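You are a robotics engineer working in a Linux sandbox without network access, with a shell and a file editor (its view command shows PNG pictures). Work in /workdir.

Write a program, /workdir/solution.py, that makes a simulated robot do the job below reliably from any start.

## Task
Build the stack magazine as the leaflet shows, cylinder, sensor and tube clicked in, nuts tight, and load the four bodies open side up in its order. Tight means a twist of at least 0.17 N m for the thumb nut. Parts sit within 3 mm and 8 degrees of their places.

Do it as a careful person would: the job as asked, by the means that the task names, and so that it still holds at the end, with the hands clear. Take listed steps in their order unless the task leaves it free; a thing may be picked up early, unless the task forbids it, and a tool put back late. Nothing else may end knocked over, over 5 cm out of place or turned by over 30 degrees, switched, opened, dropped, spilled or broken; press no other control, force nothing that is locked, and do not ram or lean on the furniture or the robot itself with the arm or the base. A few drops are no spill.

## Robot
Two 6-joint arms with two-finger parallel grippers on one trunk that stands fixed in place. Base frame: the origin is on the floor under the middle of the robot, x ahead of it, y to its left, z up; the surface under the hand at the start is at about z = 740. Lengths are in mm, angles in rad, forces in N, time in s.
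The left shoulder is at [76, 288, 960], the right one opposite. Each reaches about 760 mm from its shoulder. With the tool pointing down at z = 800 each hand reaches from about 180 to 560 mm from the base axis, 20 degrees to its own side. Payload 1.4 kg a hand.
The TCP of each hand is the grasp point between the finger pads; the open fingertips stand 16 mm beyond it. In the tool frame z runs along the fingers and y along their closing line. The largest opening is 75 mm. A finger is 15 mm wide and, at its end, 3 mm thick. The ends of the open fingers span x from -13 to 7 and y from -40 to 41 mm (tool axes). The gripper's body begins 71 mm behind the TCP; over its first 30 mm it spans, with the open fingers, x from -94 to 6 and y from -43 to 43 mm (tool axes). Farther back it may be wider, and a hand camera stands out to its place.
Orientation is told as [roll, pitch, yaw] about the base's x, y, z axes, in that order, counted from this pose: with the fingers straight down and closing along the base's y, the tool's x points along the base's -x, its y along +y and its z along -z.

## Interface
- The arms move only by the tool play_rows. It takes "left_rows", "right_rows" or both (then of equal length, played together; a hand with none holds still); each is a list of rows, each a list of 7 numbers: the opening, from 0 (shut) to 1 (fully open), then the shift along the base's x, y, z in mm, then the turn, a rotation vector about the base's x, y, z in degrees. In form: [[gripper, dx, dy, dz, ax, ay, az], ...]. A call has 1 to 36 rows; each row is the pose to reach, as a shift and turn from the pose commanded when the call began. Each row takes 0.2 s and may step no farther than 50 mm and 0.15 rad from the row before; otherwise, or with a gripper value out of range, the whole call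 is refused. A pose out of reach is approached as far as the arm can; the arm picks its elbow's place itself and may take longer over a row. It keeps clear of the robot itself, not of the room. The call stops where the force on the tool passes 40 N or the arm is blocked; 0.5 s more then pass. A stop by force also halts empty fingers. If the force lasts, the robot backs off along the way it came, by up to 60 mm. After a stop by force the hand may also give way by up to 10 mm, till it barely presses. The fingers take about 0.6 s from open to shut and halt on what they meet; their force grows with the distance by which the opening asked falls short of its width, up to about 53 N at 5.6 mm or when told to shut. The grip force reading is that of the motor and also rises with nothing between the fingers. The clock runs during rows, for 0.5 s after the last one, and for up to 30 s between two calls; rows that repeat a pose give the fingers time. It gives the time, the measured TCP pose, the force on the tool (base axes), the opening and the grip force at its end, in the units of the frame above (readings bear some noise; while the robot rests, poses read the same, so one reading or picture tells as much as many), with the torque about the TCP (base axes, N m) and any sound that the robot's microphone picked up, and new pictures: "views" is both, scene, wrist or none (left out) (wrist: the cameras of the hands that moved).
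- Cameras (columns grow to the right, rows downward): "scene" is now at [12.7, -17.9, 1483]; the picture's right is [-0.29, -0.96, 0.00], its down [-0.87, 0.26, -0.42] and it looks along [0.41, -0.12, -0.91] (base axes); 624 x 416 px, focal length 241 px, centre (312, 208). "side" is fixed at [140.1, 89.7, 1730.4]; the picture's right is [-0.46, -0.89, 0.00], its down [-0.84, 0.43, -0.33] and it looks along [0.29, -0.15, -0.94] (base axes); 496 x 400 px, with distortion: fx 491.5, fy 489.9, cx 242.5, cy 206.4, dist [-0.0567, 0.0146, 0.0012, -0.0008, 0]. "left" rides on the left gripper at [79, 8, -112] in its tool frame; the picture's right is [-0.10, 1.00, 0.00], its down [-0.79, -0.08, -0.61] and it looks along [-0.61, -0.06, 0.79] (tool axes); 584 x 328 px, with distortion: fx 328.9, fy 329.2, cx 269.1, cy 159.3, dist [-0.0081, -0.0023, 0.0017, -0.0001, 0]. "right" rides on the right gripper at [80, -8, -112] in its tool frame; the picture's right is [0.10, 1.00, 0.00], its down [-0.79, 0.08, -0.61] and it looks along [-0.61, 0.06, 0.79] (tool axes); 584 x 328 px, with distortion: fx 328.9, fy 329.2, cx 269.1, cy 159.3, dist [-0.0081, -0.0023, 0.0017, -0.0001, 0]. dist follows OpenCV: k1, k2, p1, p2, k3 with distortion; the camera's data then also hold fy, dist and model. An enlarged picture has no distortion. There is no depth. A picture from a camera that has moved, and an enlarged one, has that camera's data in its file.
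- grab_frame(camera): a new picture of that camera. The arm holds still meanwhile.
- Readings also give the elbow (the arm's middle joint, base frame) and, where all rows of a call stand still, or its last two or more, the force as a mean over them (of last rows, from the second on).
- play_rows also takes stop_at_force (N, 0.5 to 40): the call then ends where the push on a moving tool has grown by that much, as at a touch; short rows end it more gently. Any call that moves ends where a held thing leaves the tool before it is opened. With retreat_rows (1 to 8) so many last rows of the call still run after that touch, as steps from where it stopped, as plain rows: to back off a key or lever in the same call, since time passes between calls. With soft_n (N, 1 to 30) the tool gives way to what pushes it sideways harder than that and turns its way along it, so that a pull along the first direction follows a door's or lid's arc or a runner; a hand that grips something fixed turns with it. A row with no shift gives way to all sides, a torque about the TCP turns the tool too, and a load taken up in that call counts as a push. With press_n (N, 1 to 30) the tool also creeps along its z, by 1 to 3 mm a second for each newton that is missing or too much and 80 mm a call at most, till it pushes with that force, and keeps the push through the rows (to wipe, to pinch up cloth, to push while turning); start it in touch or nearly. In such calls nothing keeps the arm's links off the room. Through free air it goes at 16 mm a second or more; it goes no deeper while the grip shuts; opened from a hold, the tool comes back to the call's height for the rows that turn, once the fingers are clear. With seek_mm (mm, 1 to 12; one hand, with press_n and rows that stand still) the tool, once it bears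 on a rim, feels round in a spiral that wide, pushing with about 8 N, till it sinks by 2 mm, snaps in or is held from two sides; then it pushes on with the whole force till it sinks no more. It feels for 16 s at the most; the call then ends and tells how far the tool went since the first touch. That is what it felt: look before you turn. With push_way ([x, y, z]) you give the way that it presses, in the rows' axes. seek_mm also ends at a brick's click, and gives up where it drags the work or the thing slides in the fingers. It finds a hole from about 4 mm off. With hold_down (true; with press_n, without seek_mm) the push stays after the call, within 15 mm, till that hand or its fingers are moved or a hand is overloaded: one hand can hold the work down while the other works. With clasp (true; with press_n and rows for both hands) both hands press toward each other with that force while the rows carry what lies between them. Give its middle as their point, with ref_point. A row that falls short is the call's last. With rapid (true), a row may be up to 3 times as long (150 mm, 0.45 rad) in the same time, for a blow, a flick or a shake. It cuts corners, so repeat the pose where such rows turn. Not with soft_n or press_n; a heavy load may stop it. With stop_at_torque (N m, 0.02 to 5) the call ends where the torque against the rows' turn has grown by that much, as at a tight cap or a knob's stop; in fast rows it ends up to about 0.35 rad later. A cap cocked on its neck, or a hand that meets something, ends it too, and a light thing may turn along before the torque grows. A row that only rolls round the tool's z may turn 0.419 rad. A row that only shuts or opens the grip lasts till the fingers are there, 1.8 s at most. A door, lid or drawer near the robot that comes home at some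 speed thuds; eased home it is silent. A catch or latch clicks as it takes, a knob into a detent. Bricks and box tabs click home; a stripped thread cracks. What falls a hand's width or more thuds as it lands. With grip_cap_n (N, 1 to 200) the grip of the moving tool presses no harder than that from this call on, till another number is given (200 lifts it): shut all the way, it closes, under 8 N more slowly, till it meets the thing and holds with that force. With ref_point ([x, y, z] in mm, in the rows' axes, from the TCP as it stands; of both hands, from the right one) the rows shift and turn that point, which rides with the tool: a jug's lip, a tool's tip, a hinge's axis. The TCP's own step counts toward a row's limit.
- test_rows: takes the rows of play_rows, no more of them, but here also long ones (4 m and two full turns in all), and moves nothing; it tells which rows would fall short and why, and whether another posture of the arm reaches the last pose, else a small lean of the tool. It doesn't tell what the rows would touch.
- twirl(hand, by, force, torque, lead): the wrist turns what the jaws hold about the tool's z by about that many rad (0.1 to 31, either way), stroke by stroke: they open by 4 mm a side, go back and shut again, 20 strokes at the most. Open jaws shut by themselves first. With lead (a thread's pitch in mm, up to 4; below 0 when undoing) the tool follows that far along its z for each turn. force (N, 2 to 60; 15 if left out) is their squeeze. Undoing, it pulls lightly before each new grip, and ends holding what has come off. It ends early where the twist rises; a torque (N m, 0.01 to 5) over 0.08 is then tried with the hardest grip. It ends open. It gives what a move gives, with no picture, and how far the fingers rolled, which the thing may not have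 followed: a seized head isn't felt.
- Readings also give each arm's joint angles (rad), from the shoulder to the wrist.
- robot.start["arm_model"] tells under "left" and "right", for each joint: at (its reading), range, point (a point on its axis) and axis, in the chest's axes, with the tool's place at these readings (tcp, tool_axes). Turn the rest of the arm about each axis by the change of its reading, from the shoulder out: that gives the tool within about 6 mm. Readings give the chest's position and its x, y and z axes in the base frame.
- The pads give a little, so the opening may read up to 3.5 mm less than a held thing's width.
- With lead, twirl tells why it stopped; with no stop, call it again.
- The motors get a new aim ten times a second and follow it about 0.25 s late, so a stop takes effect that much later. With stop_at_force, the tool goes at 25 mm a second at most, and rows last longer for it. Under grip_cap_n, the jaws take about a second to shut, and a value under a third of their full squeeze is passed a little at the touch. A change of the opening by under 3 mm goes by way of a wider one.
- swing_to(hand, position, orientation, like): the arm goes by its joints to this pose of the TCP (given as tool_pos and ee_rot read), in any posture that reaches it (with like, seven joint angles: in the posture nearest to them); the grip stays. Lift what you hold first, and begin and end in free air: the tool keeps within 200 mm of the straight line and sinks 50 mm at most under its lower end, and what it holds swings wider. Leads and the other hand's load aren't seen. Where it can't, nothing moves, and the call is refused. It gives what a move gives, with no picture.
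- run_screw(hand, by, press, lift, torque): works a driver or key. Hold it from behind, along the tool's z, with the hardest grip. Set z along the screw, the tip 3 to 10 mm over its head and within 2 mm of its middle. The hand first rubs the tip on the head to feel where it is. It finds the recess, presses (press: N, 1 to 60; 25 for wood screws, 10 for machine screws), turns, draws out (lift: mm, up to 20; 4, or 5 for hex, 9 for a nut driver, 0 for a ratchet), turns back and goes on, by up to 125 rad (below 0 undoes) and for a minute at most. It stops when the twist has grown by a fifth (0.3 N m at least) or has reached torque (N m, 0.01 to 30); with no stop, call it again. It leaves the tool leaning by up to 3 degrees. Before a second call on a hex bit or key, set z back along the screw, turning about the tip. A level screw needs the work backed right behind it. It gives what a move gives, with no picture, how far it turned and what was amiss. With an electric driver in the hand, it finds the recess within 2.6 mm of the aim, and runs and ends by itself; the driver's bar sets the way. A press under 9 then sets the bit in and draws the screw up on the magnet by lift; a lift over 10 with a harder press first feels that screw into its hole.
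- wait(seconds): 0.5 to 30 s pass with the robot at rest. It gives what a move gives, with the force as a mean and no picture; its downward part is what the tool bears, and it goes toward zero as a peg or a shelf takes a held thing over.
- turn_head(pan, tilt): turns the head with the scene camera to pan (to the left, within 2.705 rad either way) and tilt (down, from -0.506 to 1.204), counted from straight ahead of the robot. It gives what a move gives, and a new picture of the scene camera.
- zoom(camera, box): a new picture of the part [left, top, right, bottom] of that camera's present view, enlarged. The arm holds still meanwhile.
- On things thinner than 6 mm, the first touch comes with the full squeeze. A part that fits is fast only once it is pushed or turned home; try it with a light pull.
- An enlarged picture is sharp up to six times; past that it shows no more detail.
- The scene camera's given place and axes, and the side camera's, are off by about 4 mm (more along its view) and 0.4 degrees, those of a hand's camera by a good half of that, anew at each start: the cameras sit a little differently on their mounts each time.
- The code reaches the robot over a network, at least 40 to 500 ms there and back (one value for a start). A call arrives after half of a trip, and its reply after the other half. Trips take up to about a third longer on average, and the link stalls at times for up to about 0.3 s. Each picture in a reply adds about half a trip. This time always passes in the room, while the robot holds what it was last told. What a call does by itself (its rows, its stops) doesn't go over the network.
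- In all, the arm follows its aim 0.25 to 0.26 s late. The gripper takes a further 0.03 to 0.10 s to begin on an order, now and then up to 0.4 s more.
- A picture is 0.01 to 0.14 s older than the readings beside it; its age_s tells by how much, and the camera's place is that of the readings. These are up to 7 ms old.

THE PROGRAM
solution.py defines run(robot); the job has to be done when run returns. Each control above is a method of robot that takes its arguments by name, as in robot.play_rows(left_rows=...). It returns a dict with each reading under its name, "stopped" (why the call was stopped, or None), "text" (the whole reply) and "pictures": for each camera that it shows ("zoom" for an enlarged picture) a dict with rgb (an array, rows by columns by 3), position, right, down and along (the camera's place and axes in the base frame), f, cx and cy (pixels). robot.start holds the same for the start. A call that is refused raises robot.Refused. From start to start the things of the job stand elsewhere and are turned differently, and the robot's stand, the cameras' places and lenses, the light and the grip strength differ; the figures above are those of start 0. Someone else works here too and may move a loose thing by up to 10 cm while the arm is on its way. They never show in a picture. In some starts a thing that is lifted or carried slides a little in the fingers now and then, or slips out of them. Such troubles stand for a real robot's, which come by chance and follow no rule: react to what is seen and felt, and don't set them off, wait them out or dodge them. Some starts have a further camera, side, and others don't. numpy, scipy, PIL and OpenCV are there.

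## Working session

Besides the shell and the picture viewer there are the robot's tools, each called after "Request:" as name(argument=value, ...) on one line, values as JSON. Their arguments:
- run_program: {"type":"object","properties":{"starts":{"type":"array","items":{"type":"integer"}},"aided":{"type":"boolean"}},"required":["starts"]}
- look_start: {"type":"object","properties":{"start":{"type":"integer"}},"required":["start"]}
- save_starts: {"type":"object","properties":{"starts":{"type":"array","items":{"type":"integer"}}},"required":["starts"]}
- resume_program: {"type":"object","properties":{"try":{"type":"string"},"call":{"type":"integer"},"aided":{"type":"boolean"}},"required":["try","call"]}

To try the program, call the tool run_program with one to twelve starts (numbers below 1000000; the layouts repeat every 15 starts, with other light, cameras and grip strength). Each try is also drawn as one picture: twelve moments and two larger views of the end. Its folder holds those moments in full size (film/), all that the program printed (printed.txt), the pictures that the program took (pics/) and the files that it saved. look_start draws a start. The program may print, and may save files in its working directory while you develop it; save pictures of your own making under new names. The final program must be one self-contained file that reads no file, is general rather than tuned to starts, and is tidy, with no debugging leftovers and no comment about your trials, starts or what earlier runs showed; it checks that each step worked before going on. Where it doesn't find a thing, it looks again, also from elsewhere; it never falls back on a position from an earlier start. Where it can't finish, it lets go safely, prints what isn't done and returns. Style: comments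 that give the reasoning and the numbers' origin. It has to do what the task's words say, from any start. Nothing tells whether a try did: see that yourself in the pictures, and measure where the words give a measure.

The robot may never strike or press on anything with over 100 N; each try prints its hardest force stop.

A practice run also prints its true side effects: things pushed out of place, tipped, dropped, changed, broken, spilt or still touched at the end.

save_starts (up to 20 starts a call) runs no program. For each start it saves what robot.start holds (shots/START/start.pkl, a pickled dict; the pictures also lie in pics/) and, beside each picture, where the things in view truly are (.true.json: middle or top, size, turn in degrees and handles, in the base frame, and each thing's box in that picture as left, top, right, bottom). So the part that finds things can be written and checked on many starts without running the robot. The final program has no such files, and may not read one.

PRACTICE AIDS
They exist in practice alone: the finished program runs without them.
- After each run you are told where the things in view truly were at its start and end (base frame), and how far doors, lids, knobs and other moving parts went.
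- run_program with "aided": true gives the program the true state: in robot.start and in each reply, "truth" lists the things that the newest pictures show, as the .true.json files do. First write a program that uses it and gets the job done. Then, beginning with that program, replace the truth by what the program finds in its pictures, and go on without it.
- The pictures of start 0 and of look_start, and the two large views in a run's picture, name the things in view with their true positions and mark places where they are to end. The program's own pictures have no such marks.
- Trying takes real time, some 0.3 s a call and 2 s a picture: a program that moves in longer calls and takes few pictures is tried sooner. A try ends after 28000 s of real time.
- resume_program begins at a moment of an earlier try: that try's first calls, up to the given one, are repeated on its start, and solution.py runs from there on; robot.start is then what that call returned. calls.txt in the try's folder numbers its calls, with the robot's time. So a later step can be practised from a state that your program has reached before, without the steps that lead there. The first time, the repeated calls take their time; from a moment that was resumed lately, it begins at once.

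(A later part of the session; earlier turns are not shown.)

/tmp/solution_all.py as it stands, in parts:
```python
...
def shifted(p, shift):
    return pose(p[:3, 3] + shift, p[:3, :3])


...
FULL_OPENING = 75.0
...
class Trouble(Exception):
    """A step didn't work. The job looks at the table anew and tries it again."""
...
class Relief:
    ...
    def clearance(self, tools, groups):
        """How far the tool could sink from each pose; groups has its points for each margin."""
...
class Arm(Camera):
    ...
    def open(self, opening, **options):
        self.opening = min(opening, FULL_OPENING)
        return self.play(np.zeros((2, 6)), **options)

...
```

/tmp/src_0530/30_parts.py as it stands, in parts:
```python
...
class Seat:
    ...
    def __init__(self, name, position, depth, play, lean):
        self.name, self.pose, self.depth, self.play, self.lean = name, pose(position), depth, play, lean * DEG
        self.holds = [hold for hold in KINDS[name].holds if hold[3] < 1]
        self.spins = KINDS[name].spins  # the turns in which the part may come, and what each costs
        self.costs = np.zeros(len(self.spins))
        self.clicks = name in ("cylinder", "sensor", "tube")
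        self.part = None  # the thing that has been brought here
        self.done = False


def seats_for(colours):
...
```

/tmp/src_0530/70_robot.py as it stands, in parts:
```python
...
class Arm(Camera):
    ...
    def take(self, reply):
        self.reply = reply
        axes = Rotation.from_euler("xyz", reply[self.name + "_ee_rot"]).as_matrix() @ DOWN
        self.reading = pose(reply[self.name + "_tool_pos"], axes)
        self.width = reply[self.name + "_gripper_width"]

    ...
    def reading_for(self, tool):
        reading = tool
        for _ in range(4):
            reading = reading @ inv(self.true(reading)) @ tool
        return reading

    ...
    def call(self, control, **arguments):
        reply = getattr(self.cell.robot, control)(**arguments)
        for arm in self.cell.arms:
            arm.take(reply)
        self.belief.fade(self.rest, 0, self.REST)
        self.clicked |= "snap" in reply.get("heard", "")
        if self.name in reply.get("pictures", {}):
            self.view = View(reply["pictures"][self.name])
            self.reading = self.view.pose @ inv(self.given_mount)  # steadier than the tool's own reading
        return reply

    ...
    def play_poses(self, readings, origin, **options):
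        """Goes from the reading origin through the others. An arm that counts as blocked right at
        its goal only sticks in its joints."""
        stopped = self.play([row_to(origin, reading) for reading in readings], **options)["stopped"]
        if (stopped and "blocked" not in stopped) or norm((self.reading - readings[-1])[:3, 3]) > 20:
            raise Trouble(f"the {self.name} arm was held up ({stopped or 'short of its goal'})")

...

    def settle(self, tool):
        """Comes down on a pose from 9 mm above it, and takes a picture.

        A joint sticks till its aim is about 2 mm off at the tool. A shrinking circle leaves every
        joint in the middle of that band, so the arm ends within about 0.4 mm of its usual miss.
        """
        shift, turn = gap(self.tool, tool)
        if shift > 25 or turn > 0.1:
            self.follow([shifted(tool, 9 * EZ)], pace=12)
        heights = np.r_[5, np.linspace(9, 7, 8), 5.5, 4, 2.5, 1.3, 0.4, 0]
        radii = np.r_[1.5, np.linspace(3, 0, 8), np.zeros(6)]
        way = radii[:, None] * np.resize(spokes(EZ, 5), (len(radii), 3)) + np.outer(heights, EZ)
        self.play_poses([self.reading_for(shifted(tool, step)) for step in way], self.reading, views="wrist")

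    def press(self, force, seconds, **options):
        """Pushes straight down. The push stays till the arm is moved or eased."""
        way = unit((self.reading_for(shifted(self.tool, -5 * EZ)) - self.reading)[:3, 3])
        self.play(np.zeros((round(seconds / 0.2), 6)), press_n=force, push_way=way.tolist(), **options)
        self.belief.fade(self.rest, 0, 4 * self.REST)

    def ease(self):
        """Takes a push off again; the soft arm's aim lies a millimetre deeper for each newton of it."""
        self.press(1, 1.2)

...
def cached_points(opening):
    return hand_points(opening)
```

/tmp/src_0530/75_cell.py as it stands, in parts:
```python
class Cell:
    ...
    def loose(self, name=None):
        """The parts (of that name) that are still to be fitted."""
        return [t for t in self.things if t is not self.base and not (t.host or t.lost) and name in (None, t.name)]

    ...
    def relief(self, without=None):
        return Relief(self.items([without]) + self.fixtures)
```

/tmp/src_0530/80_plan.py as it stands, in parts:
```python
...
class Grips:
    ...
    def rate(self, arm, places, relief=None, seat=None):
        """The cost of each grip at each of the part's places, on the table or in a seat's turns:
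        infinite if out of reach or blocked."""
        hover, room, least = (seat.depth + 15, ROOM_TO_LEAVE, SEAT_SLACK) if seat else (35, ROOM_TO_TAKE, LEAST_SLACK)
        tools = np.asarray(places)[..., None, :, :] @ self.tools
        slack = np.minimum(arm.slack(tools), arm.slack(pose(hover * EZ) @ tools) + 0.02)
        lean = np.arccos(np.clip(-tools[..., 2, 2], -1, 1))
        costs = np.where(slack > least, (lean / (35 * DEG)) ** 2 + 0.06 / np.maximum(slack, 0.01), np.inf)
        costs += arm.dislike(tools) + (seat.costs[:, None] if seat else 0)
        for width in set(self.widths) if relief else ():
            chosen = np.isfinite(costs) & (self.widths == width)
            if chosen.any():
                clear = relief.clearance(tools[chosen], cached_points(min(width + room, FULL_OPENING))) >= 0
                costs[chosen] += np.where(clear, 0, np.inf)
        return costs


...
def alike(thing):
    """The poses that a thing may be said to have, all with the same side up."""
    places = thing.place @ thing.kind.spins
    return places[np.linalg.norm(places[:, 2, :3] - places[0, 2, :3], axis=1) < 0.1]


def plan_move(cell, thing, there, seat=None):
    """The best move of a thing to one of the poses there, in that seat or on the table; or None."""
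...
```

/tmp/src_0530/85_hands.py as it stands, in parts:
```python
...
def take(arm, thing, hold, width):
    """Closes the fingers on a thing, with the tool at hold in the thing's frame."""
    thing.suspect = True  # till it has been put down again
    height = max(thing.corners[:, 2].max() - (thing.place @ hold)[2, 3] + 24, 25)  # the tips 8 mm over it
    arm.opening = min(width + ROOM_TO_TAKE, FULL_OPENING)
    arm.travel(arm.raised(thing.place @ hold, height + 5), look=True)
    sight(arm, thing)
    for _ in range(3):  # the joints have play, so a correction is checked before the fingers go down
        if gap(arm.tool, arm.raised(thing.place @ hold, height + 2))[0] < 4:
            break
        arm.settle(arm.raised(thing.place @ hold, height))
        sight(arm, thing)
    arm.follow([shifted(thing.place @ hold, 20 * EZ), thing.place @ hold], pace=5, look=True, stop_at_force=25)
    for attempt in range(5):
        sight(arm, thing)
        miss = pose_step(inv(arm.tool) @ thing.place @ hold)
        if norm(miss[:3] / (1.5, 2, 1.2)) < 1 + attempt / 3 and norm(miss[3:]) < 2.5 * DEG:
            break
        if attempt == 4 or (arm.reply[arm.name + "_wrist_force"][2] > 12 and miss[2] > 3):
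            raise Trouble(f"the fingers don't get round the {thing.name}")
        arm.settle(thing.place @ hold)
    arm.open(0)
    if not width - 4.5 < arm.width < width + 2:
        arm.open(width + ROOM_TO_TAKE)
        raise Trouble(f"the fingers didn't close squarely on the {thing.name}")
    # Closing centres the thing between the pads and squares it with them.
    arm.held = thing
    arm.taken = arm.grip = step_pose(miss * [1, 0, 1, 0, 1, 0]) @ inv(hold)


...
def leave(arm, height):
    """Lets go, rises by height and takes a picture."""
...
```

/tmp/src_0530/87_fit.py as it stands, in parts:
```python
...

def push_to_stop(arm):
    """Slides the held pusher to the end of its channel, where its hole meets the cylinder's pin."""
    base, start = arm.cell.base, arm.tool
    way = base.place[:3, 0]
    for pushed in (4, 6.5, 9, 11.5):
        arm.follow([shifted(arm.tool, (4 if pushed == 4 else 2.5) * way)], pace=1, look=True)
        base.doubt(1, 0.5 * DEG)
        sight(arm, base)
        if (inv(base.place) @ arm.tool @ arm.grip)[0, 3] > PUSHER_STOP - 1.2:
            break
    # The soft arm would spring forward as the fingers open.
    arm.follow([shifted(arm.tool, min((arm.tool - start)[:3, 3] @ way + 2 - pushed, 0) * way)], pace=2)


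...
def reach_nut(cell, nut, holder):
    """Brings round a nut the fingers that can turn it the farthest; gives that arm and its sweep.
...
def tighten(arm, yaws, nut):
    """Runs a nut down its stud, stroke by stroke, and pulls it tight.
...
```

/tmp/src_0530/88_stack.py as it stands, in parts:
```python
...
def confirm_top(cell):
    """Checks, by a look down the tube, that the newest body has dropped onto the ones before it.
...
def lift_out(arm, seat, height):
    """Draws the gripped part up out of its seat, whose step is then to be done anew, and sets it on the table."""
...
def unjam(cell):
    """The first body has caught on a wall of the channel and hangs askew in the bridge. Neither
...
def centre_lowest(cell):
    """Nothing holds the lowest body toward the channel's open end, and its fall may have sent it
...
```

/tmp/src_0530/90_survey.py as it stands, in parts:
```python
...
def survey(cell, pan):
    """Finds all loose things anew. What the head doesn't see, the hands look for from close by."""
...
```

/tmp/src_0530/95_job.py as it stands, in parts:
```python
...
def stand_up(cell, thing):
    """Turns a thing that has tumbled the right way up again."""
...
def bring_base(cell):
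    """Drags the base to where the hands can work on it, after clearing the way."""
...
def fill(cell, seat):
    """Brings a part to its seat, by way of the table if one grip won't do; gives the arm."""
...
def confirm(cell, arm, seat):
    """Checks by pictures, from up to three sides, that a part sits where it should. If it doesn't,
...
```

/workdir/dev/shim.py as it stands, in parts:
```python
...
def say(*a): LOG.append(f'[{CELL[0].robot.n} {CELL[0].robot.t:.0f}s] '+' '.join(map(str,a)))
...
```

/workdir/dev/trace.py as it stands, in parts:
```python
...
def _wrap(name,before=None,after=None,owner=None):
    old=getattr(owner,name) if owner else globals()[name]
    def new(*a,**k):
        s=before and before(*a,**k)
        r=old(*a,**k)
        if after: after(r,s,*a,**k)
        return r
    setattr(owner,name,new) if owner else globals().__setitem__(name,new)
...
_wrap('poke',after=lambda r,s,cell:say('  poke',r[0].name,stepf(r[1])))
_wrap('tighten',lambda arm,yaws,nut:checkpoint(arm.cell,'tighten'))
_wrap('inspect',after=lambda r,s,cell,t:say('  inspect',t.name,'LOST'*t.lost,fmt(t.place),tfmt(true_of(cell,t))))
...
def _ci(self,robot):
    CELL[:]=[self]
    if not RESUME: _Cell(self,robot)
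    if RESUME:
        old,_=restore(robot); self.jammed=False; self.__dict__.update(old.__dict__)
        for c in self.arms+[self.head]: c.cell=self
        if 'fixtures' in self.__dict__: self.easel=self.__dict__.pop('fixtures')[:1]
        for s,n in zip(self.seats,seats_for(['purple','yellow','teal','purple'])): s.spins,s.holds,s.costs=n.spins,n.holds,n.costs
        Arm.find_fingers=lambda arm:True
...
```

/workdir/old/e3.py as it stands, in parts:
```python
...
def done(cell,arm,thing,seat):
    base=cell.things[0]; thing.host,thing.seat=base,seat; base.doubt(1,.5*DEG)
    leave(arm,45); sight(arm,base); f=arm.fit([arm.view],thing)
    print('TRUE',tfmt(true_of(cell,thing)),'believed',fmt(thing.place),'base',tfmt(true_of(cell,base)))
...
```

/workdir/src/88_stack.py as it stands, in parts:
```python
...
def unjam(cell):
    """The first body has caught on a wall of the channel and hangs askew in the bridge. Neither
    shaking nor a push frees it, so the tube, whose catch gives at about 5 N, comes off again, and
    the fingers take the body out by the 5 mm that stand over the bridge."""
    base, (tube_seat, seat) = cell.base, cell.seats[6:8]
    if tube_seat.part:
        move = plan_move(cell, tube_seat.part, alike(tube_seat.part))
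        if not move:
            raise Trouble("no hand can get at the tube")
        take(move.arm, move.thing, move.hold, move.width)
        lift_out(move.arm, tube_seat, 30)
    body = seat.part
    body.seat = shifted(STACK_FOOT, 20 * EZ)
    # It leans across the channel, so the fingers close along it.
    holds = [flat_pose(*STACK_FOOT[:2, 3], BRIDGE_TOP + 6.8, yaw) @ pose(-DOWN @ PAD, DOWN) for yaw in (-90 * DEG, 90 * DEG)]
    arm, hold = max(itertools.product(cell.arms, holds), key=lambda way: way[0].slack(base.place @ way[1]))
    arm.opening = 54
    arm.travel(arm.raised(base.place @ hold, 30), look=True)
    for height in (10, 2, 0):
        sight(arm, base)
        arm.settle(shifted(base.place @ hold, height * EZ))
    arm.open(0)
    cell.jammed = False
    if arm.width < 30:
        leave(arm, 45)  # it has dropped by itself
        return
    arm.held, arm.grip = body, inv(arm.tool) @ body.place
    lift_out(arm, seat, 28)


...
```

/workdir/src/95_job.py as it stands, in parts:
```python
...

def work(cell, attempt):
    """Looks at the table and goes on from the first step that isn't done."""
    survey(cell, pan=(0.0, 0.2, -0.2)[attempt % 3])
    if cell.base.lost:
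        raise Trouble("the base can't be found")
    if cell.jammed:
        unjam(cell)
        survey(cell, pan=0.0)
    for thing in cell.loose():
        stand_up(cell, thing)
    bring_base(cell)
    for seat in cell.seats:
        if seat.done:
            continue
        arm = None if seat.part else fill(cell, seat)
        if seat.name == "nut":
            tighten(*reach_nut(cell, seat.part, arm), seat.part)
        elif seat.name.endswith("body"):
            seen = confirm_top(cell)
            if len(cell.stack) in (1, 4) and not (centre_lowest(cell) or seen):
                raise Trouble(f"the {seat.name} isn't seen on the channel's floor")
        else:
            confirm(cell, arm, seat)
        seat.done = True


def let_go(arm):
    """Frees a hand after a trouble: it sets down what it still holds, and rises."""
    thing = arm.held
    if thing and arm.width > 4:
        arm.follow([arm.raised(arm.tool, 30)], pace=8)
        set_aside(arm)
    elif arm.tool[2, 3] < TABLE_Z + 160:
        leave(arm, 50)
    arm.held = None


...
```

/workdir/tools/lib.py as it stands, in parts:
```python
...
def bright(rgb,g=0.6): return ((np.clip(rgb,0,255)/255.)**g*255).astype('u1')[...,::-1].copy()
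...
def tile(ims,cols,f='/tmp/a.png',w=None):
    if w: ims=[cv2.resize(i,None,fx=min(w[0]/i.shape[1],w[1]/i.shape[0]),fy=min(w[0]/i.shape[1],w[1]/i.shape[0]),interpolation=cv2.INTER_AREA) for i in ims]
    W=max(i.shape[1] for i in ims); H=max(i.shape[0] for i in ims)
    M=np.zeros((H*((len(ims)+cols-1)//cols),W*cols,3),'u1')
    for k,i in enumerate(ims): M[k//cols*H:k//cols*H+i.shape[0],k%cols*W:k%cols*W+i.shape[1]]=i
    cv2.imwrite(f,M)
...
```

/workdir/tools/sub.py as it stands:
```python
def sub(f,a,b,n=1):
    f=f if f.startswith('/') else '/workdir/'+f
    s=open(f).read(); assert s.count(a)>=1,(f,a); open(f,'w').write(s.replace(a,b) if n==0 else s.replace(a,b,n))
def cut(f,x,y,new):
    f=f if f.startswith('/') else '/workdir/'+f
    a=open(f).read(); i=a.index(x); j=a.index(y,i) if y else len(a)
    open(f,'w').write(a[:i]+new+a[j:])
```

View /tmp/a.png

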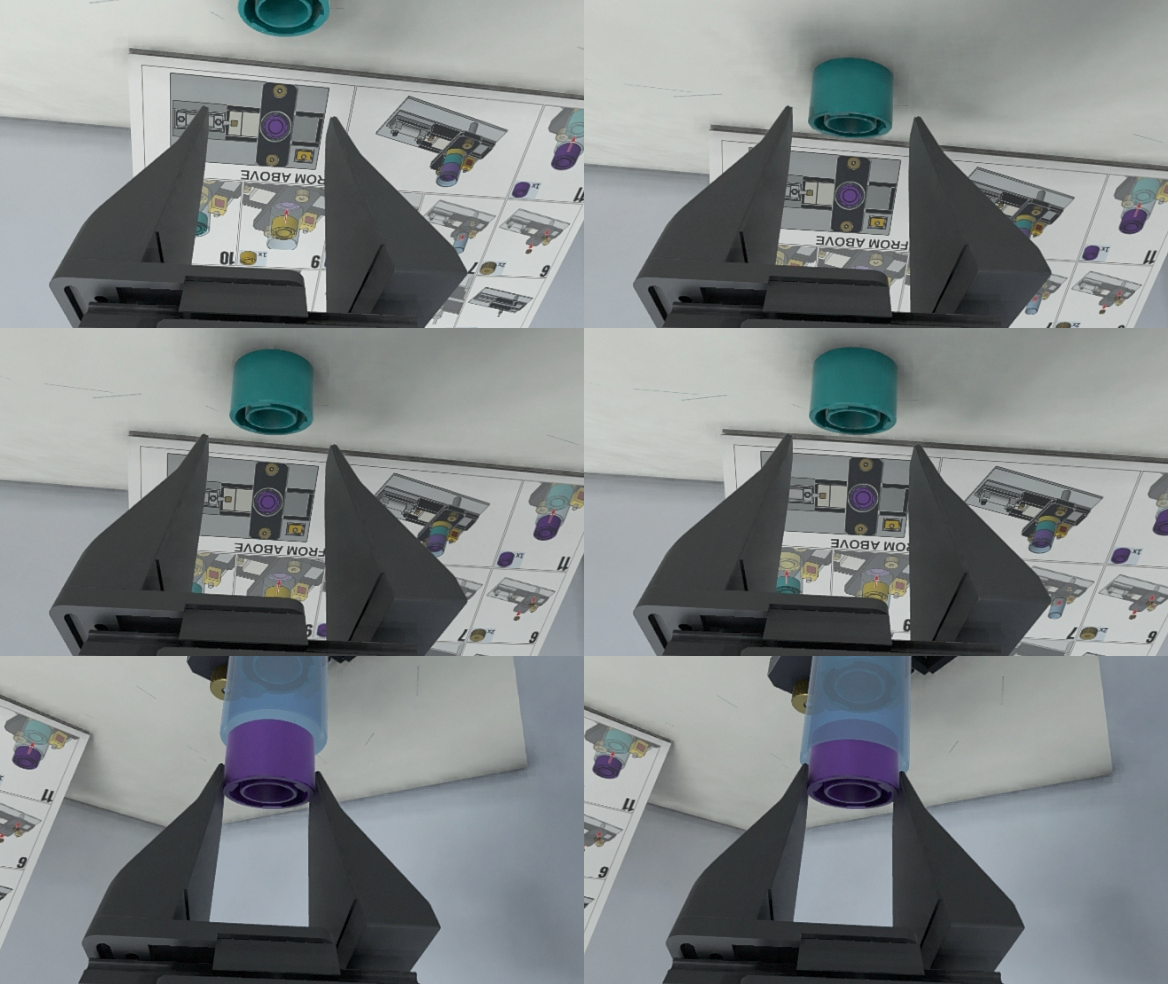

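```bash
cd /workdir; export OMP_NUM_THREADS=1; cat > /tmp/t1.py <<'E'
exec(open('/workdir/tools/lib.py').read())
s,log,m=pickle.load(open('/workdir/runs/058_start109/log.pkl','rb'))
ims=[]
for c in list(range(400,408))+list(range(421,431)):
    n,k,r=log[c-1]; p=r.get('pictures',{}).get('right')
    rows=np.array(k.get('right_rows',[[0]*7]))
    print(c,r.get('t'),len(rows),rows[-1,1:].round(1),r.get('right_tool_pos'),r.get('right_wrist_force'),r.get('right_moment'),p and (p.get('age_s'),np.round(p['position'],1)),[x for x in r if 'reach' in x], (r.get('stopped') or '')[:40])
    if p and c<408: ims.append(bright(cv2.imdecode(p['rgb'],1),0.8))
tile(ims,2)
print(log[405][2]['text'][:1500])
E
python3 /tmp/t1.py; grep -n "pop" -B3 runs/052_start90/trace.txt runs/054_start101/trace.txt | cut -c1-200
```

```text
400 1370.5 23 [ 446.7  207.5 -199.7  -11.   -40.7   39.7] [670.8, -193.4, 789.7] [0.4, -0.3, 1.5] [-0.01, 0.03, 0.02] (0.036, array([ 544.6, -218.4,  838.5])) [] 
401 1373.2 5 [-12.9   1.1 -21.4  -0.4   1.1   0. ] [655.5, -193.3, 763.0] [-6.9, -1.5, 1.3] [0.0, 0.08, 0.0] None [] 
402 1377.0 15 [ 2.4  1.1 -3.7  0.3 -0.4 -0.1] [658.8, -191.3, 761.4] [-2.2, -0.5, 1.0] [0.02, 0.01, 0.0] (0.035, array([ 533.7, -215.4,  813.1])) [] 
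403 1381.6 15 [11.9  0.4 14.6  0.1  0.1  0.3] [671.9, -190.9, 778.2] [-10.7, -2.3, 1.4] [-0.02, -0.01, -0.01] (0.026, array([ 546.2, -216.3,  828.7])) [] 
404 1383.7 5 [-3.8 -0.3 10.3 -1.3  0.1 -6.3] [667.2, -191.4, 784.9] [4.6, 0.4, -1.2] [0.02, -0.02, 0.04] None [] 
405 1387.5 15 [-0.6  0.1 -7.2  0.  -0.5 -0.2] [667.0, -190.2, 779.8] [-4.1, -1.2, 0.7] [0.02, 0.02, 0.06] (0.03, array([ 539.5, -200.4,  830.6])) [] 
406 1390.6 10 [  7.6   2.6 -25.3   0.4   0.3   2.1] [675.2, -188.7, 755.0] [3.6, 1.1, 0.1] [-0.03, 0.01, -0.01] (0.036, array([ 548.1, -202.8,  805.6])) [] 
407 1394.1 15 [ -9.2  -0.7 -16.9   0.1   0.4   0.5] [678.3, -186.5, 787.0] [0.5, -0.9, 5.6] [0.24, 0.11, 0.1] (0.033, array([ 548.1, -203.6,  828.4])) [] stopped in row 7 (right hand): the force
421 1419.6 18 [ 331.8  168.5 -168.4    7.5   -6.   -42.5] [553.6, -229.9, 808.2] [-1.5, -0.1, 1.3] [-0.01, 0.04, -0.01] (0.036, array([ 512.4, -181.4,  930.3])) [] 
422 1440.0 24 [121.1  36.5 -37.8 -27.1 -49.5  96.5] [674.7, -194.1, 770.3] [-3.9, -0.6, -0.1] [-0.03, 0.01, -0.04] (0.05, array([ 569.3, -273.3,  808.9])) [] 
423 1442.7 6 [-1.5  4.7  9.7 -1.2 -0.8 -7. ] [673.9, -188.2, 778.0] [2.7, 0.6, -1.6] [0.03, -0.06, 0.04] None [] 
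424 1446.5 15 [-0.7 -1.2 -7.4 -0.2  0.  -0.7] [673.0, -189.7, 772.4] [-0.2, -1.0, 2.1] [-0.03, 0.07, -0.04] (0.023, array([ 558. , -254.3,  811.5])) [] 
425 1450.5 14 [  1.1  -1.7 -26.4   1.1   0.4   6.5] [673.9, -191.0, 746.3] [-2.2, -0.3, 1.0] [-0.01, 0.05, 0.01] (0.021, array([ 566.5, -267.9,  784.4])) [] 
426 1452.6 5 [-1.6 -0.3  8.3 -0.6  0.1 -5.9] [672.2, -191.9, 751.7] [2.7, -0.2, -1.2] [-0.03, -0.05, 0.03] None [] 
427 1456.4 15 [ 0.4  1.1 -6.  -0.3 -0.4 -0.5] [672.7, -189.9, 747.6] [8.1, 0.8, -2.1] [-0.03, 0.02, 0.02] (0.046, array([ 557.5, -254.4,  786.3])) [] 
428 1460.6 15 [-1.6 -0.8 -1.4 -0.2  0.2 -1.7] [671.6, -191.8, 748.0] [-0.7, -0.8, 2.1] [-0.01, 0.01, 0.02] (0.032, array([ 554.8, -253. ,  786.7])) [] 
429 1464.7 15 [-1.2  0.3 -2.3 -0.5  0.1 -1.9] [669.8, -190.4, 744.5] [0.0, -0.5, 1.5] [0.0, 0.03, 0.01] (0.044, array([ 551. , -247. ,  784.2])) [] 
430 1466.4 2 [0. 0. 0. 0. 0. 0.] [669.8, -190.7, 744.2] [-1.9, 0.2, 1.4] [0.0, 0.01, -0.01] None [] 
t: 1390.6
left_tool_pos: [266.7, 321.6, 977.6]
left_ee_rot: [-0.024, 0.003, 0.012]
left_wrist_force: [0.7, -0.8, -0.5]
left_moment: [0.03, 0.05, -0.03]
left_gripper_width: 74.6
left_gripper_force: 0.0
left_joint angles: [-0.105, -0.072, 0.0, 1.906, 1.314, 1.548, -0.091]
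left_elbow: [59.5, 302.6, 1221.6]
right_tool_pos: [675.2, -188.7, 755.0]
right_ee_rot: [-0.1, -0.576, 0.14]
right_wrist_force: [3.6, 1.1, 0.1]
right_moment: [-0.03, 0.01, -0.01]
right_gripper_width: 53.7
right_gripper_force: 0.1
right_joint angles: [0.211, 1.429, 0.0, 0.449, 0.693, 1.71, 0.061]
right_elbow: [335.7, -243.6, 995.2]
right joints allow a turn about the tool's z of: [1.92, -2.094]
chest position: [0.1, 0.0, 959.8]
chest axes: [[1.0, 0.0, 0.0], [0.0, 1.0, 0.0], [0.0, 0.0, 1.0]]
head pan, tilt: [0.202, 0.902]
runs/052_start90/trace.txt-133-[357 1155s]     fit scene yellow body sup 0.41 innov [-0.   2.7 -2.1] [-0.2 -0.  -0. ]
runs/052_start90/trace.txt-134-[361 1180s]   took tube in 4 w 46.3 gf 53.0
runs/052_start90/trace.txt-135-[361 1180s]   lift out tube 46.3 
runs/052_start90/trace.txt:136:[362 1184s]    ~ pop 
--
runs/054_start101/trace.txt-172-[225 724s] -- drag base:l lean 0/0 w56 cost 7.4 from [430. 101.] to [422.  71.] 36 base [430.2 101.3 740. ] yaw 35.9 tilt 0.0 
runs/054_start101/trace.txt-173-[229 746s]   took base in 4 w 55.5 gf 49.9
runs/054_start101/trace.txt-174-[230 748s] !!!!! TROUBLE the left arm was held up (short of its goal) < work bring_base drag follow play_poses
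runs/054_start101/trace.txt:175:[232 751s]    ~ pop 
```

View /tmp/a.png

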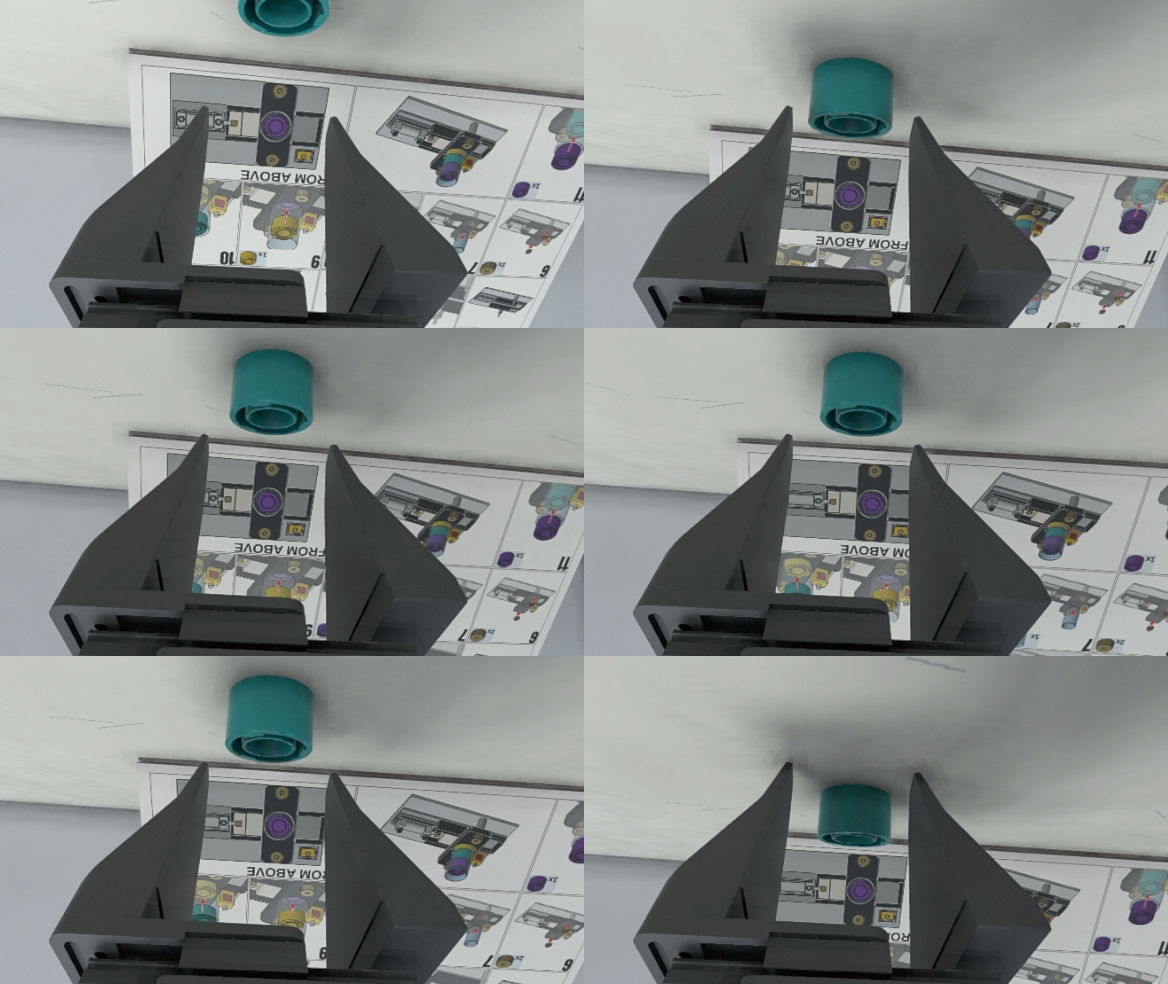

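```bash
cd /workdir; export OMP_NUM_THREADS=1; cat src/75_cell.py | sed -n 1,30p; cat > /tmp/e.py <<'E'
exec(open('/workdir/tools/sub.py').read())
sub('src/30_parts.py','''        self.clicks = name in ("cylinder", "sensor", "tube")
''','''        self.clicks = name in ("cylinder", "sensor", "tube")
        # More room under the fingertips: on a rim they would keep the push from the cylinder, or
        # lever the tube out of its catch.
        self.spare = 2.0 if name == "cylinder" or name.endswith("body") else 0.0
''')
sub('src/80_plan.py','''                clear = relief.clearance(tools[chosen], cached_points(min(width + room, FULL_OPENING))) >= 0
                costs[chosen] += np.where(clear, 0, np.inf)''','''                clearance = relief.clearance(tools[chosen], cached_points(min(width + room, FULL_OPENING)))
                costs[chosen] += np.where(clearance >= (seat.spare if seat else 0), 0, np.inf)''')
sub('src/70_robot.py','''        self.clicked |= "snap" in reply.get("heard", "")
''','''        self.clicked |= "snap" in reply.get("heard", "")
        self.cell.popped |= "pop" in reply.get("heard", "")
''')
sub('src/70_robot.py','''    def settle(self, tool):''','''    def settle(self, tool, **options):''')
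sub('src/70_robot.py','''        self.play_poses([self.reading_for(shifted(tool, step)) for step in way], self.reading, views="wrist")''','''        self.play_poses([self.reading_for(shifted(tool, step)) for step in way], self.reading, views="wrist", **options)''')
sub('src/85_hands.py','''        arm.settle(thing.place @ hold)
''','''        arm.settle(thing.place @ hold, stop_at_force=25)
''')
sub('src/87_fit.py','''def push_to_stop(arm):''','''def click_again(cell):
    """A catch was heard to give. The parts that have one are pushed home, the newest first, till one clicks."""
    for seat in [seat for seat in cell.seats if seat.clicks and seat.part][::-1]:
        move = plan_move(cell, seat.part, alike(seat.part), seat)
        if not move:
            continue
        arm = move.arm
        take(arm, seat.part, move.hold, move.width)
        arm.held, arm.clicked = None, False  # it stays where it is
        for force in (8, 16):
            if not arm.clicked:
                arm.press(force, 2)
        arm.ease()
        cell.popped = False
        leave(arm, 45)
        if arm.clicked:
            return


def push_to_stop(arm):''')
sub('src/88_stack.py','''        lift_out(move.arm, tube_seat, 30)
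''','''        lift_out(move.arm, tube_seat, 30)
        cell.popped = False
''')
cut('src/95_job.py','def work(cell, attempt):','def let_go','''def do_step(cell, seat):
    arm = None if seat.part else fill(cell, seat)
    if seat.name == "nut":
        tighten(*reach_nut(cell, seat.part, arm), seat.part)
    elif seat.name.endswith("body"):
        seen = confirm_top(cell)
        if len(cell.stack) in (1, 4) and not (centre_lowest(cell) or seen):
            raise Trouble(f"the {seat.name} isn't seen on the channel's floor")
    else:
        confirm(cell, arm, seat)
    seat.done = True


def work(cell, attempt):
    """Looks at the table and goes on from the first step that isn't done."""
    survey(cell, pan=(0.0, 0.2, -0.2)[attempt % 3])
    if cell.base.lost:
        raise Trouble("the base can't be found")
    if cell.jammed:
        unjam(cell)
        survey(cell, pan=0.0)
    for thing in cell.loose():
        stand_up(cell, thing)
    bring_base(cell)
    for seat in cell.seats:
        if not seat.done:
            do_step(cell, seat)
        if cell.popped:
            click_again(cell)


''')
E
python3 /tmp/e.py; cat src/90_survey.py | grep -n "suspect" 
```

```text
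class Cell:
    """The robot and all that it knows of its table."""

    def __init__(self, robot):
        self.robot, self.belief = robot, Belief()
        self.head = Head(self)
        self.arms = [Arm(self, hand) for hand in HANDS]
        self.things, self.seats = [], []
        self.base = self.table_front = None
        self.wall = 420.0  # the y of the wall on the left; till it is seen, just beyond the arm
        self.easel = []  # the shape and pose of the leaflet's stand, once it is found
        self.jammed = False  # the first body hangs in the bridge

    @property
    def fixtures(self):
        wall = Shape(1000)
        wall.box((0, 1100), (self.wall - 5, 800), (0, 900), "white")
        return self.easel + [(wall, pose(TABLE_Z * EZ))]

    @property
    def stack(self):
        """The bodies that have been dropped into the tube."""
        return [seat.part for seat in self.seats if seat.part and seat.name.endswith("body")]

    def loose(self, name=None):
        """The parts (of that name) that are still to be fitted."""
        return [t for t in self.things if t is not self.base and not (t.host or t.lost) and name in (None, t.name)]

218:                odds = 0 if place[2, 2] > 0.9 else 0.08 if thing.suspect else 0.25  # against its having tumbled
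267:        thing.suspect = any(twin.suspect and not twin.host for twin in cell.things if twin.name == thing.name)
276:        if thing.suspect or tilt_of(thing.place) > 0.5:
288:    thing.suspect = thing.lost
```

```bash
cd /workdir; export OMP_NUM_THREADS=1; cat > /tmp/e.py <<'E'
exec(open('/workdir/tools/sub.py').read())
sub('src/87_fit.py','''        cell.popped = False
        leave(arm, 45)
        if arm.clicked:
            return
''','''        leave(arm, 45)
        if arm.clicked:
            break
    cell.popped = False
''')
sub('src/75_cell.py','''        self.jammed = False  # the first body hangs in the bridge
''','''        self.jammed = False  # the first body hangs in the bridge
        self.popped = False  # a catch has been heard to give
''')
sub('dev/trace.py','self.jammed=False;','self.jammed=self.popped=False;')
sub('dev/trace.py','s.spins,s.holds,s.costs=n.spins,n.holds,n.costs','s.spins,s.holds,s.costs,s.spare=n.spins,n.holds,n.costs,n.spare')
sub('dev/trace.py',"_wrap('tighten'","_wrap('click_again',lambda cell:say('-- click again'))\n_wrap('tighten'")
E
python3 /tmp/e.py; python3 tools/resume.py 058_start109 450; cat > dev/e_pop.py <<'E'
_work=work
def work(cell,attempt):
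    for s in cell.seats: s.spare=0
    _work(cell,attempt)
E
tools/build.sh dev/shim.py dev/state.py dev/e_pop.py dev/trace.py
```

```text
/workdir/runs/058_start109 call 450 plan purple body
```

Request:
resume_program(try="058_start109", call=450, aided=true)

```text
start 109: the program ran to its end; ended at 1868 s after 152 calls; force stops 2, the hardest at 53 N; side effects: mg tube on the floor; mg body3 on the floor; picture: runs/059_start109/film.png
truly, at the start (base frame, mm): magazine base middle [571.0, -11.0, 771.0], turned -99.0 degrees; pusher block middle [719.0, 284.0, 751.0], turned -75.0 degrees; tube bridge middle [427.0, 42.0, 747.0], turned 10.0 degrees; wide-bore cylinder body middle [426.0, -154.0, 752.0], turned 1.0 degrees; wide-bore cylinder body middle [369.0, -83.0, 752.0], turned 146.0 degrees; wide-bore cylinder body middle [667.0, -191.0, 752.0], turned 147.0 degrees; wide-bore cylinder body middle [423.0, -225.0, 752.0], turned 133.0 degrees; feed cylinder middle [494.0, 232.0, 756.0], turned 174.0 degrees; light sensor middle [681.0, 152.0, 761.0], turned 77.0 degrees; thumb nut middle [430.0, -101.0, 746.0], turned 86.0 degrees; thumb nut middle [449.0, 308.0, 746.0], turned 156.0 degrees; stack tube middle [534.0, -330.0, 782.0], turned 79.0 degrees
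truly, at the end (base frame, mm): magazine base middle [448.0, 67.0, 771.0], turned -74.0 degrees; pusher block middle [449.0, 63.0, 763.0], turned -73.0 degrees; tube bridge middle [435.0, 110.0, 785.0], turned 107.0 degrees; wide-bore cylinder body middle [436.0, 111.0, 764.0], turned 47.0 degrees; wide-bore cylinder body middle [436.0, 109.0, 789.0], turned -147.0 degrees; wide-bore cylinder body middle [420.0, 159.0, 775.0], turned 13.0 degrees; wide-bore cylinder body middle [-404.0, -108.0, 12.0], turned -177.0 degrees; feed cylinder middle [466.0, 5.0, 774.0], turned -74.0 degrees; light sensor middle [465.0, 174.0, 769.0], turned -74.0 degrees; thumb nut middle [380.0, 94.0, 798.0], turned -96.0 degrees; thumb nut middle [491.0, 126.0, 798.0], turned 89.0 degrees; stack tube middle [191.0, 225.0, 24.0], turned -46.0 degrees
Trouble: the left arm was held up (stopped in row 14 (left hand): the force on the tool passed its limit at 40 N (the readings are from after the stop); the commanded pose is now the measured one).
Trouble: the tube isn't where it was expected.
Trouble: the tube isn't where it was expected.
Trouble: the tube isn't where it was expected.
Trouble: the tube isn't where it was expected.
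Trouble: the tube isn't where it was expected.
Trouble: the tube isn't where it was expected.
Trouble: the tube isn't where it was expected.
Trouble: the tube isn't where it was expected.
Not done: drawing the hands back
calls 602 t 1867.9
```

```bash
cd /workdir; cat runs/059_start109/trace.txt | cut -c1-220
```

```text
[453 0s] -- drag None base [449.7  67.4 740. ] yaw -73.0 tilt 0.0 TRUE [448.0, 67.0] z[740.0, 803.0] yaw -74.0 tilt 0
[453 0s] ===== purple body:r lean 35/35 w40 cost 2.6 from [ 428. -224.] to [437. 110.] -13
[459 1568s]   took purple body in 6 w 39.0 gf 52.3
[461 1572s]     held purple body d0 sup 0.96 [-0.7 -0.  -0.3] [ 0.1 -0.2 -0.1] w 39.0
[463 1583s]     lined in 2 [ 0.1  0.5 -0.9] [ 0.  -0.2 -0.2]
[464 1587s]     at [-0.2  1.   9.1] [0.5 0.2 0.3] F [-3.2, -3.0, 13.5]
[465 1589s]    ~ pop 
[466 1589s]     held purple body d0 sup 0.96 [-0.7 -0.  -0.3] [ 0.1 -0.3 -0. ] w 39.0
[467 1595s]     lined in 1 [-0.2  0.6 -1.3] [-0.  -0.2 -0.1]
[468 1599s]     at [ 0.2  0.1 -0.5] [ 0.1 -0.2  0. ] F [-3.4, -2.7, -0.5]
[472 1612s]     fit right base sup 0.74 innov [-1.1 -2.9  3. ] [ 0.2  0.4 -0.4]
[473 1612s]   body 0.92 [-44.92  -1.    89.59] base [449.1  66.8 740. ] yaw -73.1 tilt 0.0 TRUE [434.0, 110.0] z[827.0, 852.0] yaw 115.0 tilt 0
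[477 1628s]   body 0.85 [-46.2    0.65  12.54] base [449.2  66.7 740. ] yaw -73.1 tilt 0.0 TRUE [436.0, 111.0] z[752.0, 777.0] yaw 47.0 tilt 0
[477 1628s] -- click again
[481 1646s]    ~ snap 
[481 1646s]   took tube in 4 w 46.8 gf 53.2
[484 1654s]     eased [-3.2, 0.9, 4.8]
[487 1662s]    ~ pop stopped in row 14 (left hand): the force on the tool passed its limit at 40 N (the readings are from after the stop); the commanded pose is now the measured one
[487 1662s] !!!!! TROUBLE the left arm was held up (stopped in row 14 (left hand): the force on the tool passed its limit at 40 N (the readings are from after the stop); the commanded pose is now the measured one) < new 
[489 1666s]    ~ thud, thud 
[500 1672s]   search scene base 0.76 [450.1  67.1 740. ] yaw -72.0 tilt 0.0
[500 1672s]   SURVEY? base  [448.9  66.5 740. ] yaw -73.1 tilt 0.0 TRUE [448.0, 67.0] z[740.0, 803.0] yaw -74.0 tilt 0
[500 1672s] -- drag None base [448.9  66.5 740. ] yaw -73.1 tilt 0.0 TRUE [448.0, 67.0] z[740.0, 803.0] yaw -74.0 tilt 0
[500 1672s] -- click again
[501 1687s]     fit left tube sup 0.15 innov [  5.  -11.7  -4.4] [-0.7  0.1 -0.3]
[501 1687s]     fit left tube sup 0.19 innov [  7.3 -13.5  -3.8] [-0.2  0.   3.4]
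[501 1687s] !!!!! TROUBLE the tube isn't where it was expected < new click_again new take sight
[514 1697s]   search scene base 0.76 [447.7  66.2 740. ] yaw -72.0 tilt 0.0
[514 1697s]   SURVEY? base  [446.6  66.1 740. ] yaw -73.1 tilt 0.0 TRUE [448.0, 67.0] z[740.0, 803.0] yaw -74.0 tilt 0
[514 1697s] -- drag None base [446.6  66.1 740. ] yaw -73.1 tilt 0.0 TRUE [448.0, 67.0] z[740.0, 803.0] yaw -74.0 tilt 0
[514 1697s] -- click again
[515 1711s]     fit left tube sup 0.26 innov [-20.5  -5.6  -8. ] [-0.5  0.4  0.4]
[515 1711s]     fit left tube sup 0.29 innov [-20.7  -5.2  -8.1] [-0.3  0.2 -0.2]
[515 1711s] !!!!! TROUBLE the tube isn't where it was expected < new click_again new take sight
[528 1722s]   search scene base 0.74 [448.2  65.3 740. ] yaw -72.0 tilt 0.0
[528 1722s]   SURVEY? base  [447.2  65.7 740. ] yaw -73.1 tilt 0.0 TRUE [448.0, 67.0] z[740.0, 803.0] yaw -74.0 tilt 0
[528 1722s] -- drag None base [447.2  65.7 740. ] yaw -73.1 tilt 0.0 TRUE [448.0, 67.0] z[740.0, 803.0] yaw -74.0 tilt 0
[528 1722s] -- click again
[529 1735s]     fit left tube sup 0.11 innov [17.3 -3.3  2.6] [ 0.1 -0.1 -0.3]
[529 1735s]     fit left tube sup 0.09 innov [-31.7  -8.8  -7.9] [-0.4  0.3 -0.1]
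[529 1735s] !!!!! TROUBLE the tube isn't where it was expected < new click_again new take sight
[542 1744s]   search scene base 0.76 [448.6  65.6 740. ] yaw -72.0 tilt 0.0
[542 1744s]   SURVEY? base  [448.   65.8 740. ] yaw -73.1 tilt 0.0 TRUE [448.0, 67.0] z[740.0, 803.0] yaw -74.0 tilt 0
[542 1744s] -- drag None base [448.   65.8 740. ] yaw -73.1 tilt 0.0 TRUE [448.0, 67.0] z[740.0, 803.0] yaw -74.0 tilt 0
[542 1744s] -- click again
[543 1759s]     fit left tube sup 0.24 innov [ 20.  -17.8   0.6] [-0.1 -0.1 -0.3]
[543 1759s]     fit left tube sup 0.19 innov [ 25.1 -17.6  -2.2] [-0.1 -0.1  2.1]
[543 1759s] !!!!! TROUBLE the tube isn't where it was expected < new click_again new take sight
[556 1768s]   search scene base 0.76 [446.4  66.1 740. ] yaw -72.0 tilt 0.0
[556 1768s]   SURVEY? base  [445.9  66.1 740. ] yaw -73.1 tilt 0.0 TRUE [448.0, 67.0] z[740.0, 803.0] yaw -74.0 tilt 0
[556 1768s] -- drag None base [445.9  66.1 740. ] yaw -73.1 tilt 0.0 TRUE [448.0, 67.0] z[740.0, 803.0] yaw -74.0 tilt 0
[556 1768s] -- click again
[557 1783s]     fit left tube sup 0.39 innov [  8.8 -28.9 -17.3] [-0.7  0.2 -0.2]
[557 1783s]     fit left tube sup 0.14 innov [-13.4 -37.5  -8.3] [-0.8  0.3  2.4]
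[557 1783s] !!!!! TROUBLE the tube isn't where it was expected < new click_again new take sight
[570 1792s]   search scene base 0.75 [446.6  64.7 740. ] yaw -72.0 tilt 0.0
[570 1792s]   SURVEY? base  [446.7  65.7 740. ] yaw -73.1 tilt 0.0 TRUE [448.0, 67.0] z[740.0, 803.0] yaw -74.0 tilt 0
[570 1792s] -- drag None base [446.7  65.7 740. ] yaw -73.1 tilt 0.0 TRUE [448.0, 67.0] z[740.0, 803.0] yaw -74.0 tilt 0
[570 1792s] -- click again
[571 1806s]     fit left tube sup 0.12 innov [ 1.9 -9.2 -4.6] [-0.4  0.1 -0. ]
[571 1806s]     fit left tube sup 0.21 innov [ 6.  41.2  2. ] [ 0.5 -0.2 -2.5]
[571 1806s] !!!!! TROUBLE the tube isn't where it was expected < new click_again new take sight
[584 1816s]   search scene base 0.76 [448.2  65.4 740. ] yaw -72.0 tilt 0.0
[584 1816s]   SURVEY? base  [447.7  65.9 740. ] yaw -73.1 tilt 0.0 TRUE [448.0, 67.0] z[740.0, 803.0] yaw -74.0 tilt 0
[584 1816s] -- drag None base [447.7  65.9 740. ] yaw -73.1 tilt 0.0 TRUE [448.0, 67.0] z[740.0, 803.0] yaw -74.0 tilt 0
[584 1816s] -- click again
[585 1833s]     fit left tube sup 0.20 innov [-24.4 -24.3  -7. ] [-0.5  0.3  0.3]
[585 1833s]     fit left tube sup 0.18 innov [-24.5 -23.7  -7.3] [-0.4  0.3  1.1]
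[585 1833s] !!!!! TROUBLE the tube isn't where it was expected < new click_again new take sight
[598 1845s]   search scene base 0.76 [446.4  66.5 740. ] yaw -72.0 tilt 0.0
[598 1845s]   SURVEY? base  [445.2  65.9 740. ] yaw -73.1 tilt 0.0 TRUE [448.0, 67.0] z[740.0, 803.0] yaw -74.0 tilt 0
[598 1845s] -- drag None base [445.2  65.9 740. ] yaw -73.1 tilt 0.0 TRUE [448.0, 67.0] z[740.0, 803.0] yaw -74.0 tilt 0
[598 1845s] -- click again
[599 1860s]     fit left tube sup 0.22 innov [-44.   -4.2  -8.7] [-0.4  0.4  0.5]
[599 1860s]     fit left tube sup 0.23 innov [-43.9  -4.6  -8.3] [-0.3  0.4 -0.2]
[599 1860s] !!!!! TROUBLE the tube isn't where it was expected < new click_again new take sight
```

```bash
cd /workdir; export OMP_NUM_THREADS=1; cat > /tmp/t1.py <<'E'
exec(open('/workdir/tools/lib.py').read())
s,log,m=pickle.load(open('/workdir/runs/059_start109/log.pkl','rb'))
off=450; ims=[]
for c in [463,464,465,467,468]+list(range(479,490)):
    n,k,r=log[c-off-1]; h='right' if c<470 else 'left'; p=r.get('pictures',{}).get(h)
    rows=np.array(k.get(h+'_rows',[[0]*7]))
    t=[q for q in r.get('truth',[]) if q['name']=='stack tube']
    print(c,len(rows),rows[-1].round(1),r.get(h+'_tool_pos'),r.get(h+'_ee_rot'),r.get(h+'_wrist_force'),r.get('heard'),t and (t[0]['centre'],t[0]['tilt']))
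    if c==487: print(rows[:,1:].round(0))
    if p and c in (463,464,467,480,486,487): ims.append(bright(cv2.imdecode(p['rgb'],1),0.8))
tile(ims,2)
E
python3 /tmp/t1.py
```

```text
463 15 [ 0.  -1.3  0.5  0.1  0.2  0.1  0.2] [445.3, 93.8, 887.0] [-0.059, -0.483, 0.907] [-0.4, -0.5, 1.6] None ([435.0, 110.0, 824.0], 0)
464 13 [  0.   -0.3  -0.2 -12.8   0.1   0.1   0.1] [444.5, 93.4, 883.1] [-0.054, -0.494, 0.91] [-3.2, -3.0, 13.5] None ([435.0, 110.0, 824.0], 0)
465 5 [ 0.  -0.1  0.1  9.1 -0.5  0.3 -0.4] [444.3, 93.7, 885.0] [-0.052, -0.478, 0.904] [-0.9, -1.1, 0.4] pop ([435.0, 110.0, 824.0], 0)
467 15 [ 0.   0.   0.1  3.5  0.2 -0.3  0.1] [444.7, 94.4, 887.4] [-0.056, -0.483, 0.906] [0.3, -0.3, 0.9] None ([435.0, 110.0, 824.0], 0)
468 13 [  0.   -1.1  -0.9 -12.    0.1   0.    0. ] [443.8, 93.7, 875.4] [-0.056, -0.485, 0.906] [-3.4, -2.7, -0.5] None ([435.0, 110.0, 824.0], 0)
479 16 [  0.8   0.9   1.8 -63.3   0.2   0.1   0.1] [436.3, 108.1, 832.9] [-0.002, 0.021, 1.203] [0.2, -1.1, 1.0] None ([435.0, 110.0, 824.0], 0)
480 15 [ 0.8 -0.6  1.7 -0.3 -0.1 -0.  -0.3] [435.4, 109.7, 832.9] [-0.002, 0.021, 1.194] [-1.9, -0.3, 1.1] None ([435.0, 110.0, 824.0], 0)
481 2 [0. 0. 0. 0. 0. 0. 0.] [435.5, 109.9, 832.8] [-0.002, 0.021, 1.194] [1.7, 0.0, 1.2] snap ([435.0, 110.0, 824.0], 0)
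482 10 [0. 0. 0. 0. 0. 0. 0.] [435.4, 110.1, 832.0] [-0.002, 0.023, 1.195] [5.2, -1.3, 9.2] None ([435.0, 110.0, 824.0], 0)
483 10 [0. 0. 0. 0. 0. 0. 0.] [434.6, 109.3, 830.8] [-0.004, 0.031, 1.197] [4.4, 0.5, 17.0] None ([435.0, 110.0, 824.0], 0)
484 6 [0. 0. 0. 0. 0. 0. 0.] [435.1, 109.0, 832.2] [-0.004, 0.031, 1.196] [-3.2, 0.9, 4.8] None ([435.0, 110.0, 824.0], 0)
485 2 [0.7 0.  0.  0.  0.  0.  0. ] [435.2, 109.0, 832.7] [-0.005, 0.033, 1.197] [-0.1, 0.4, 0.5] None ([435.0, 110.0, 824.0], 0)
486 6 [ 0.7  0.1 -0.  44.9  0.   0.1  0. ] [435.5, 110.0, 873.0] [-0.007, 0.024, 1.195] [0.7, 0.0, -2.0] None ([435.0, 110.0, 824.0], 0)
487 16 [  0.4  28.9  68.6 -52.6 -25.5   2.3  39.1] [446.9, 178.7, 882.3] [0.037, 0.466, 1.899] [0.0, 0.1, 0.0] pop ([451.0, 157.0, 837.0], 25)
[[  0.  -0.  10.   0.   0.   0.]
 [  0.   1.  24.  -0.   0.   1.]
 [  1.   9.  26.  -3.   0.   5.]
 [  2.  16.  28.  -6.   0.  10.]
 [  2.  24.  30.  -9.   1.  15.]
 [  2.  32.  33. -12.   1.  19.]
 [  1.  41.  35. -15.   1.  24.]
 [  0.  49.  38. -18.   2.  28.]
 [ -2.  58.  41. -21.   2.  33.]
 [ -4.  66.  43. -24.   2.  37.]
 [  2.  70.  29. -25.   2.  39.]
 [ 13.  69.   2. -25.   2.  39.]
 [ 22.  69. -25. -25.   2.  39.]
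 [ 27.  69. -43. -26.   2.  39.]
 [ 29.  69. -53. -26.   2.  39.]
 [ 29.  69. -53. -26.   2.  39.]]
488 2 [0.7 0.  0.  0.  0.  0.  0. ] [447.4, 179.3, 882.6] [0.035, 0.466, 1.899] [-1.8, -0.2, 0.2] None ([373.0, 215.0, 775.0], 107)
489 7 [ 0.7  0.3 -0.  49.8  0.   0.1  0. ] [447.9, 178.7, 930.4] [0.037, 0.464, 1.899] [0.2, -0.4, -1.0] thud, thud ([195.0, 221.0, 24.0], 90)
```

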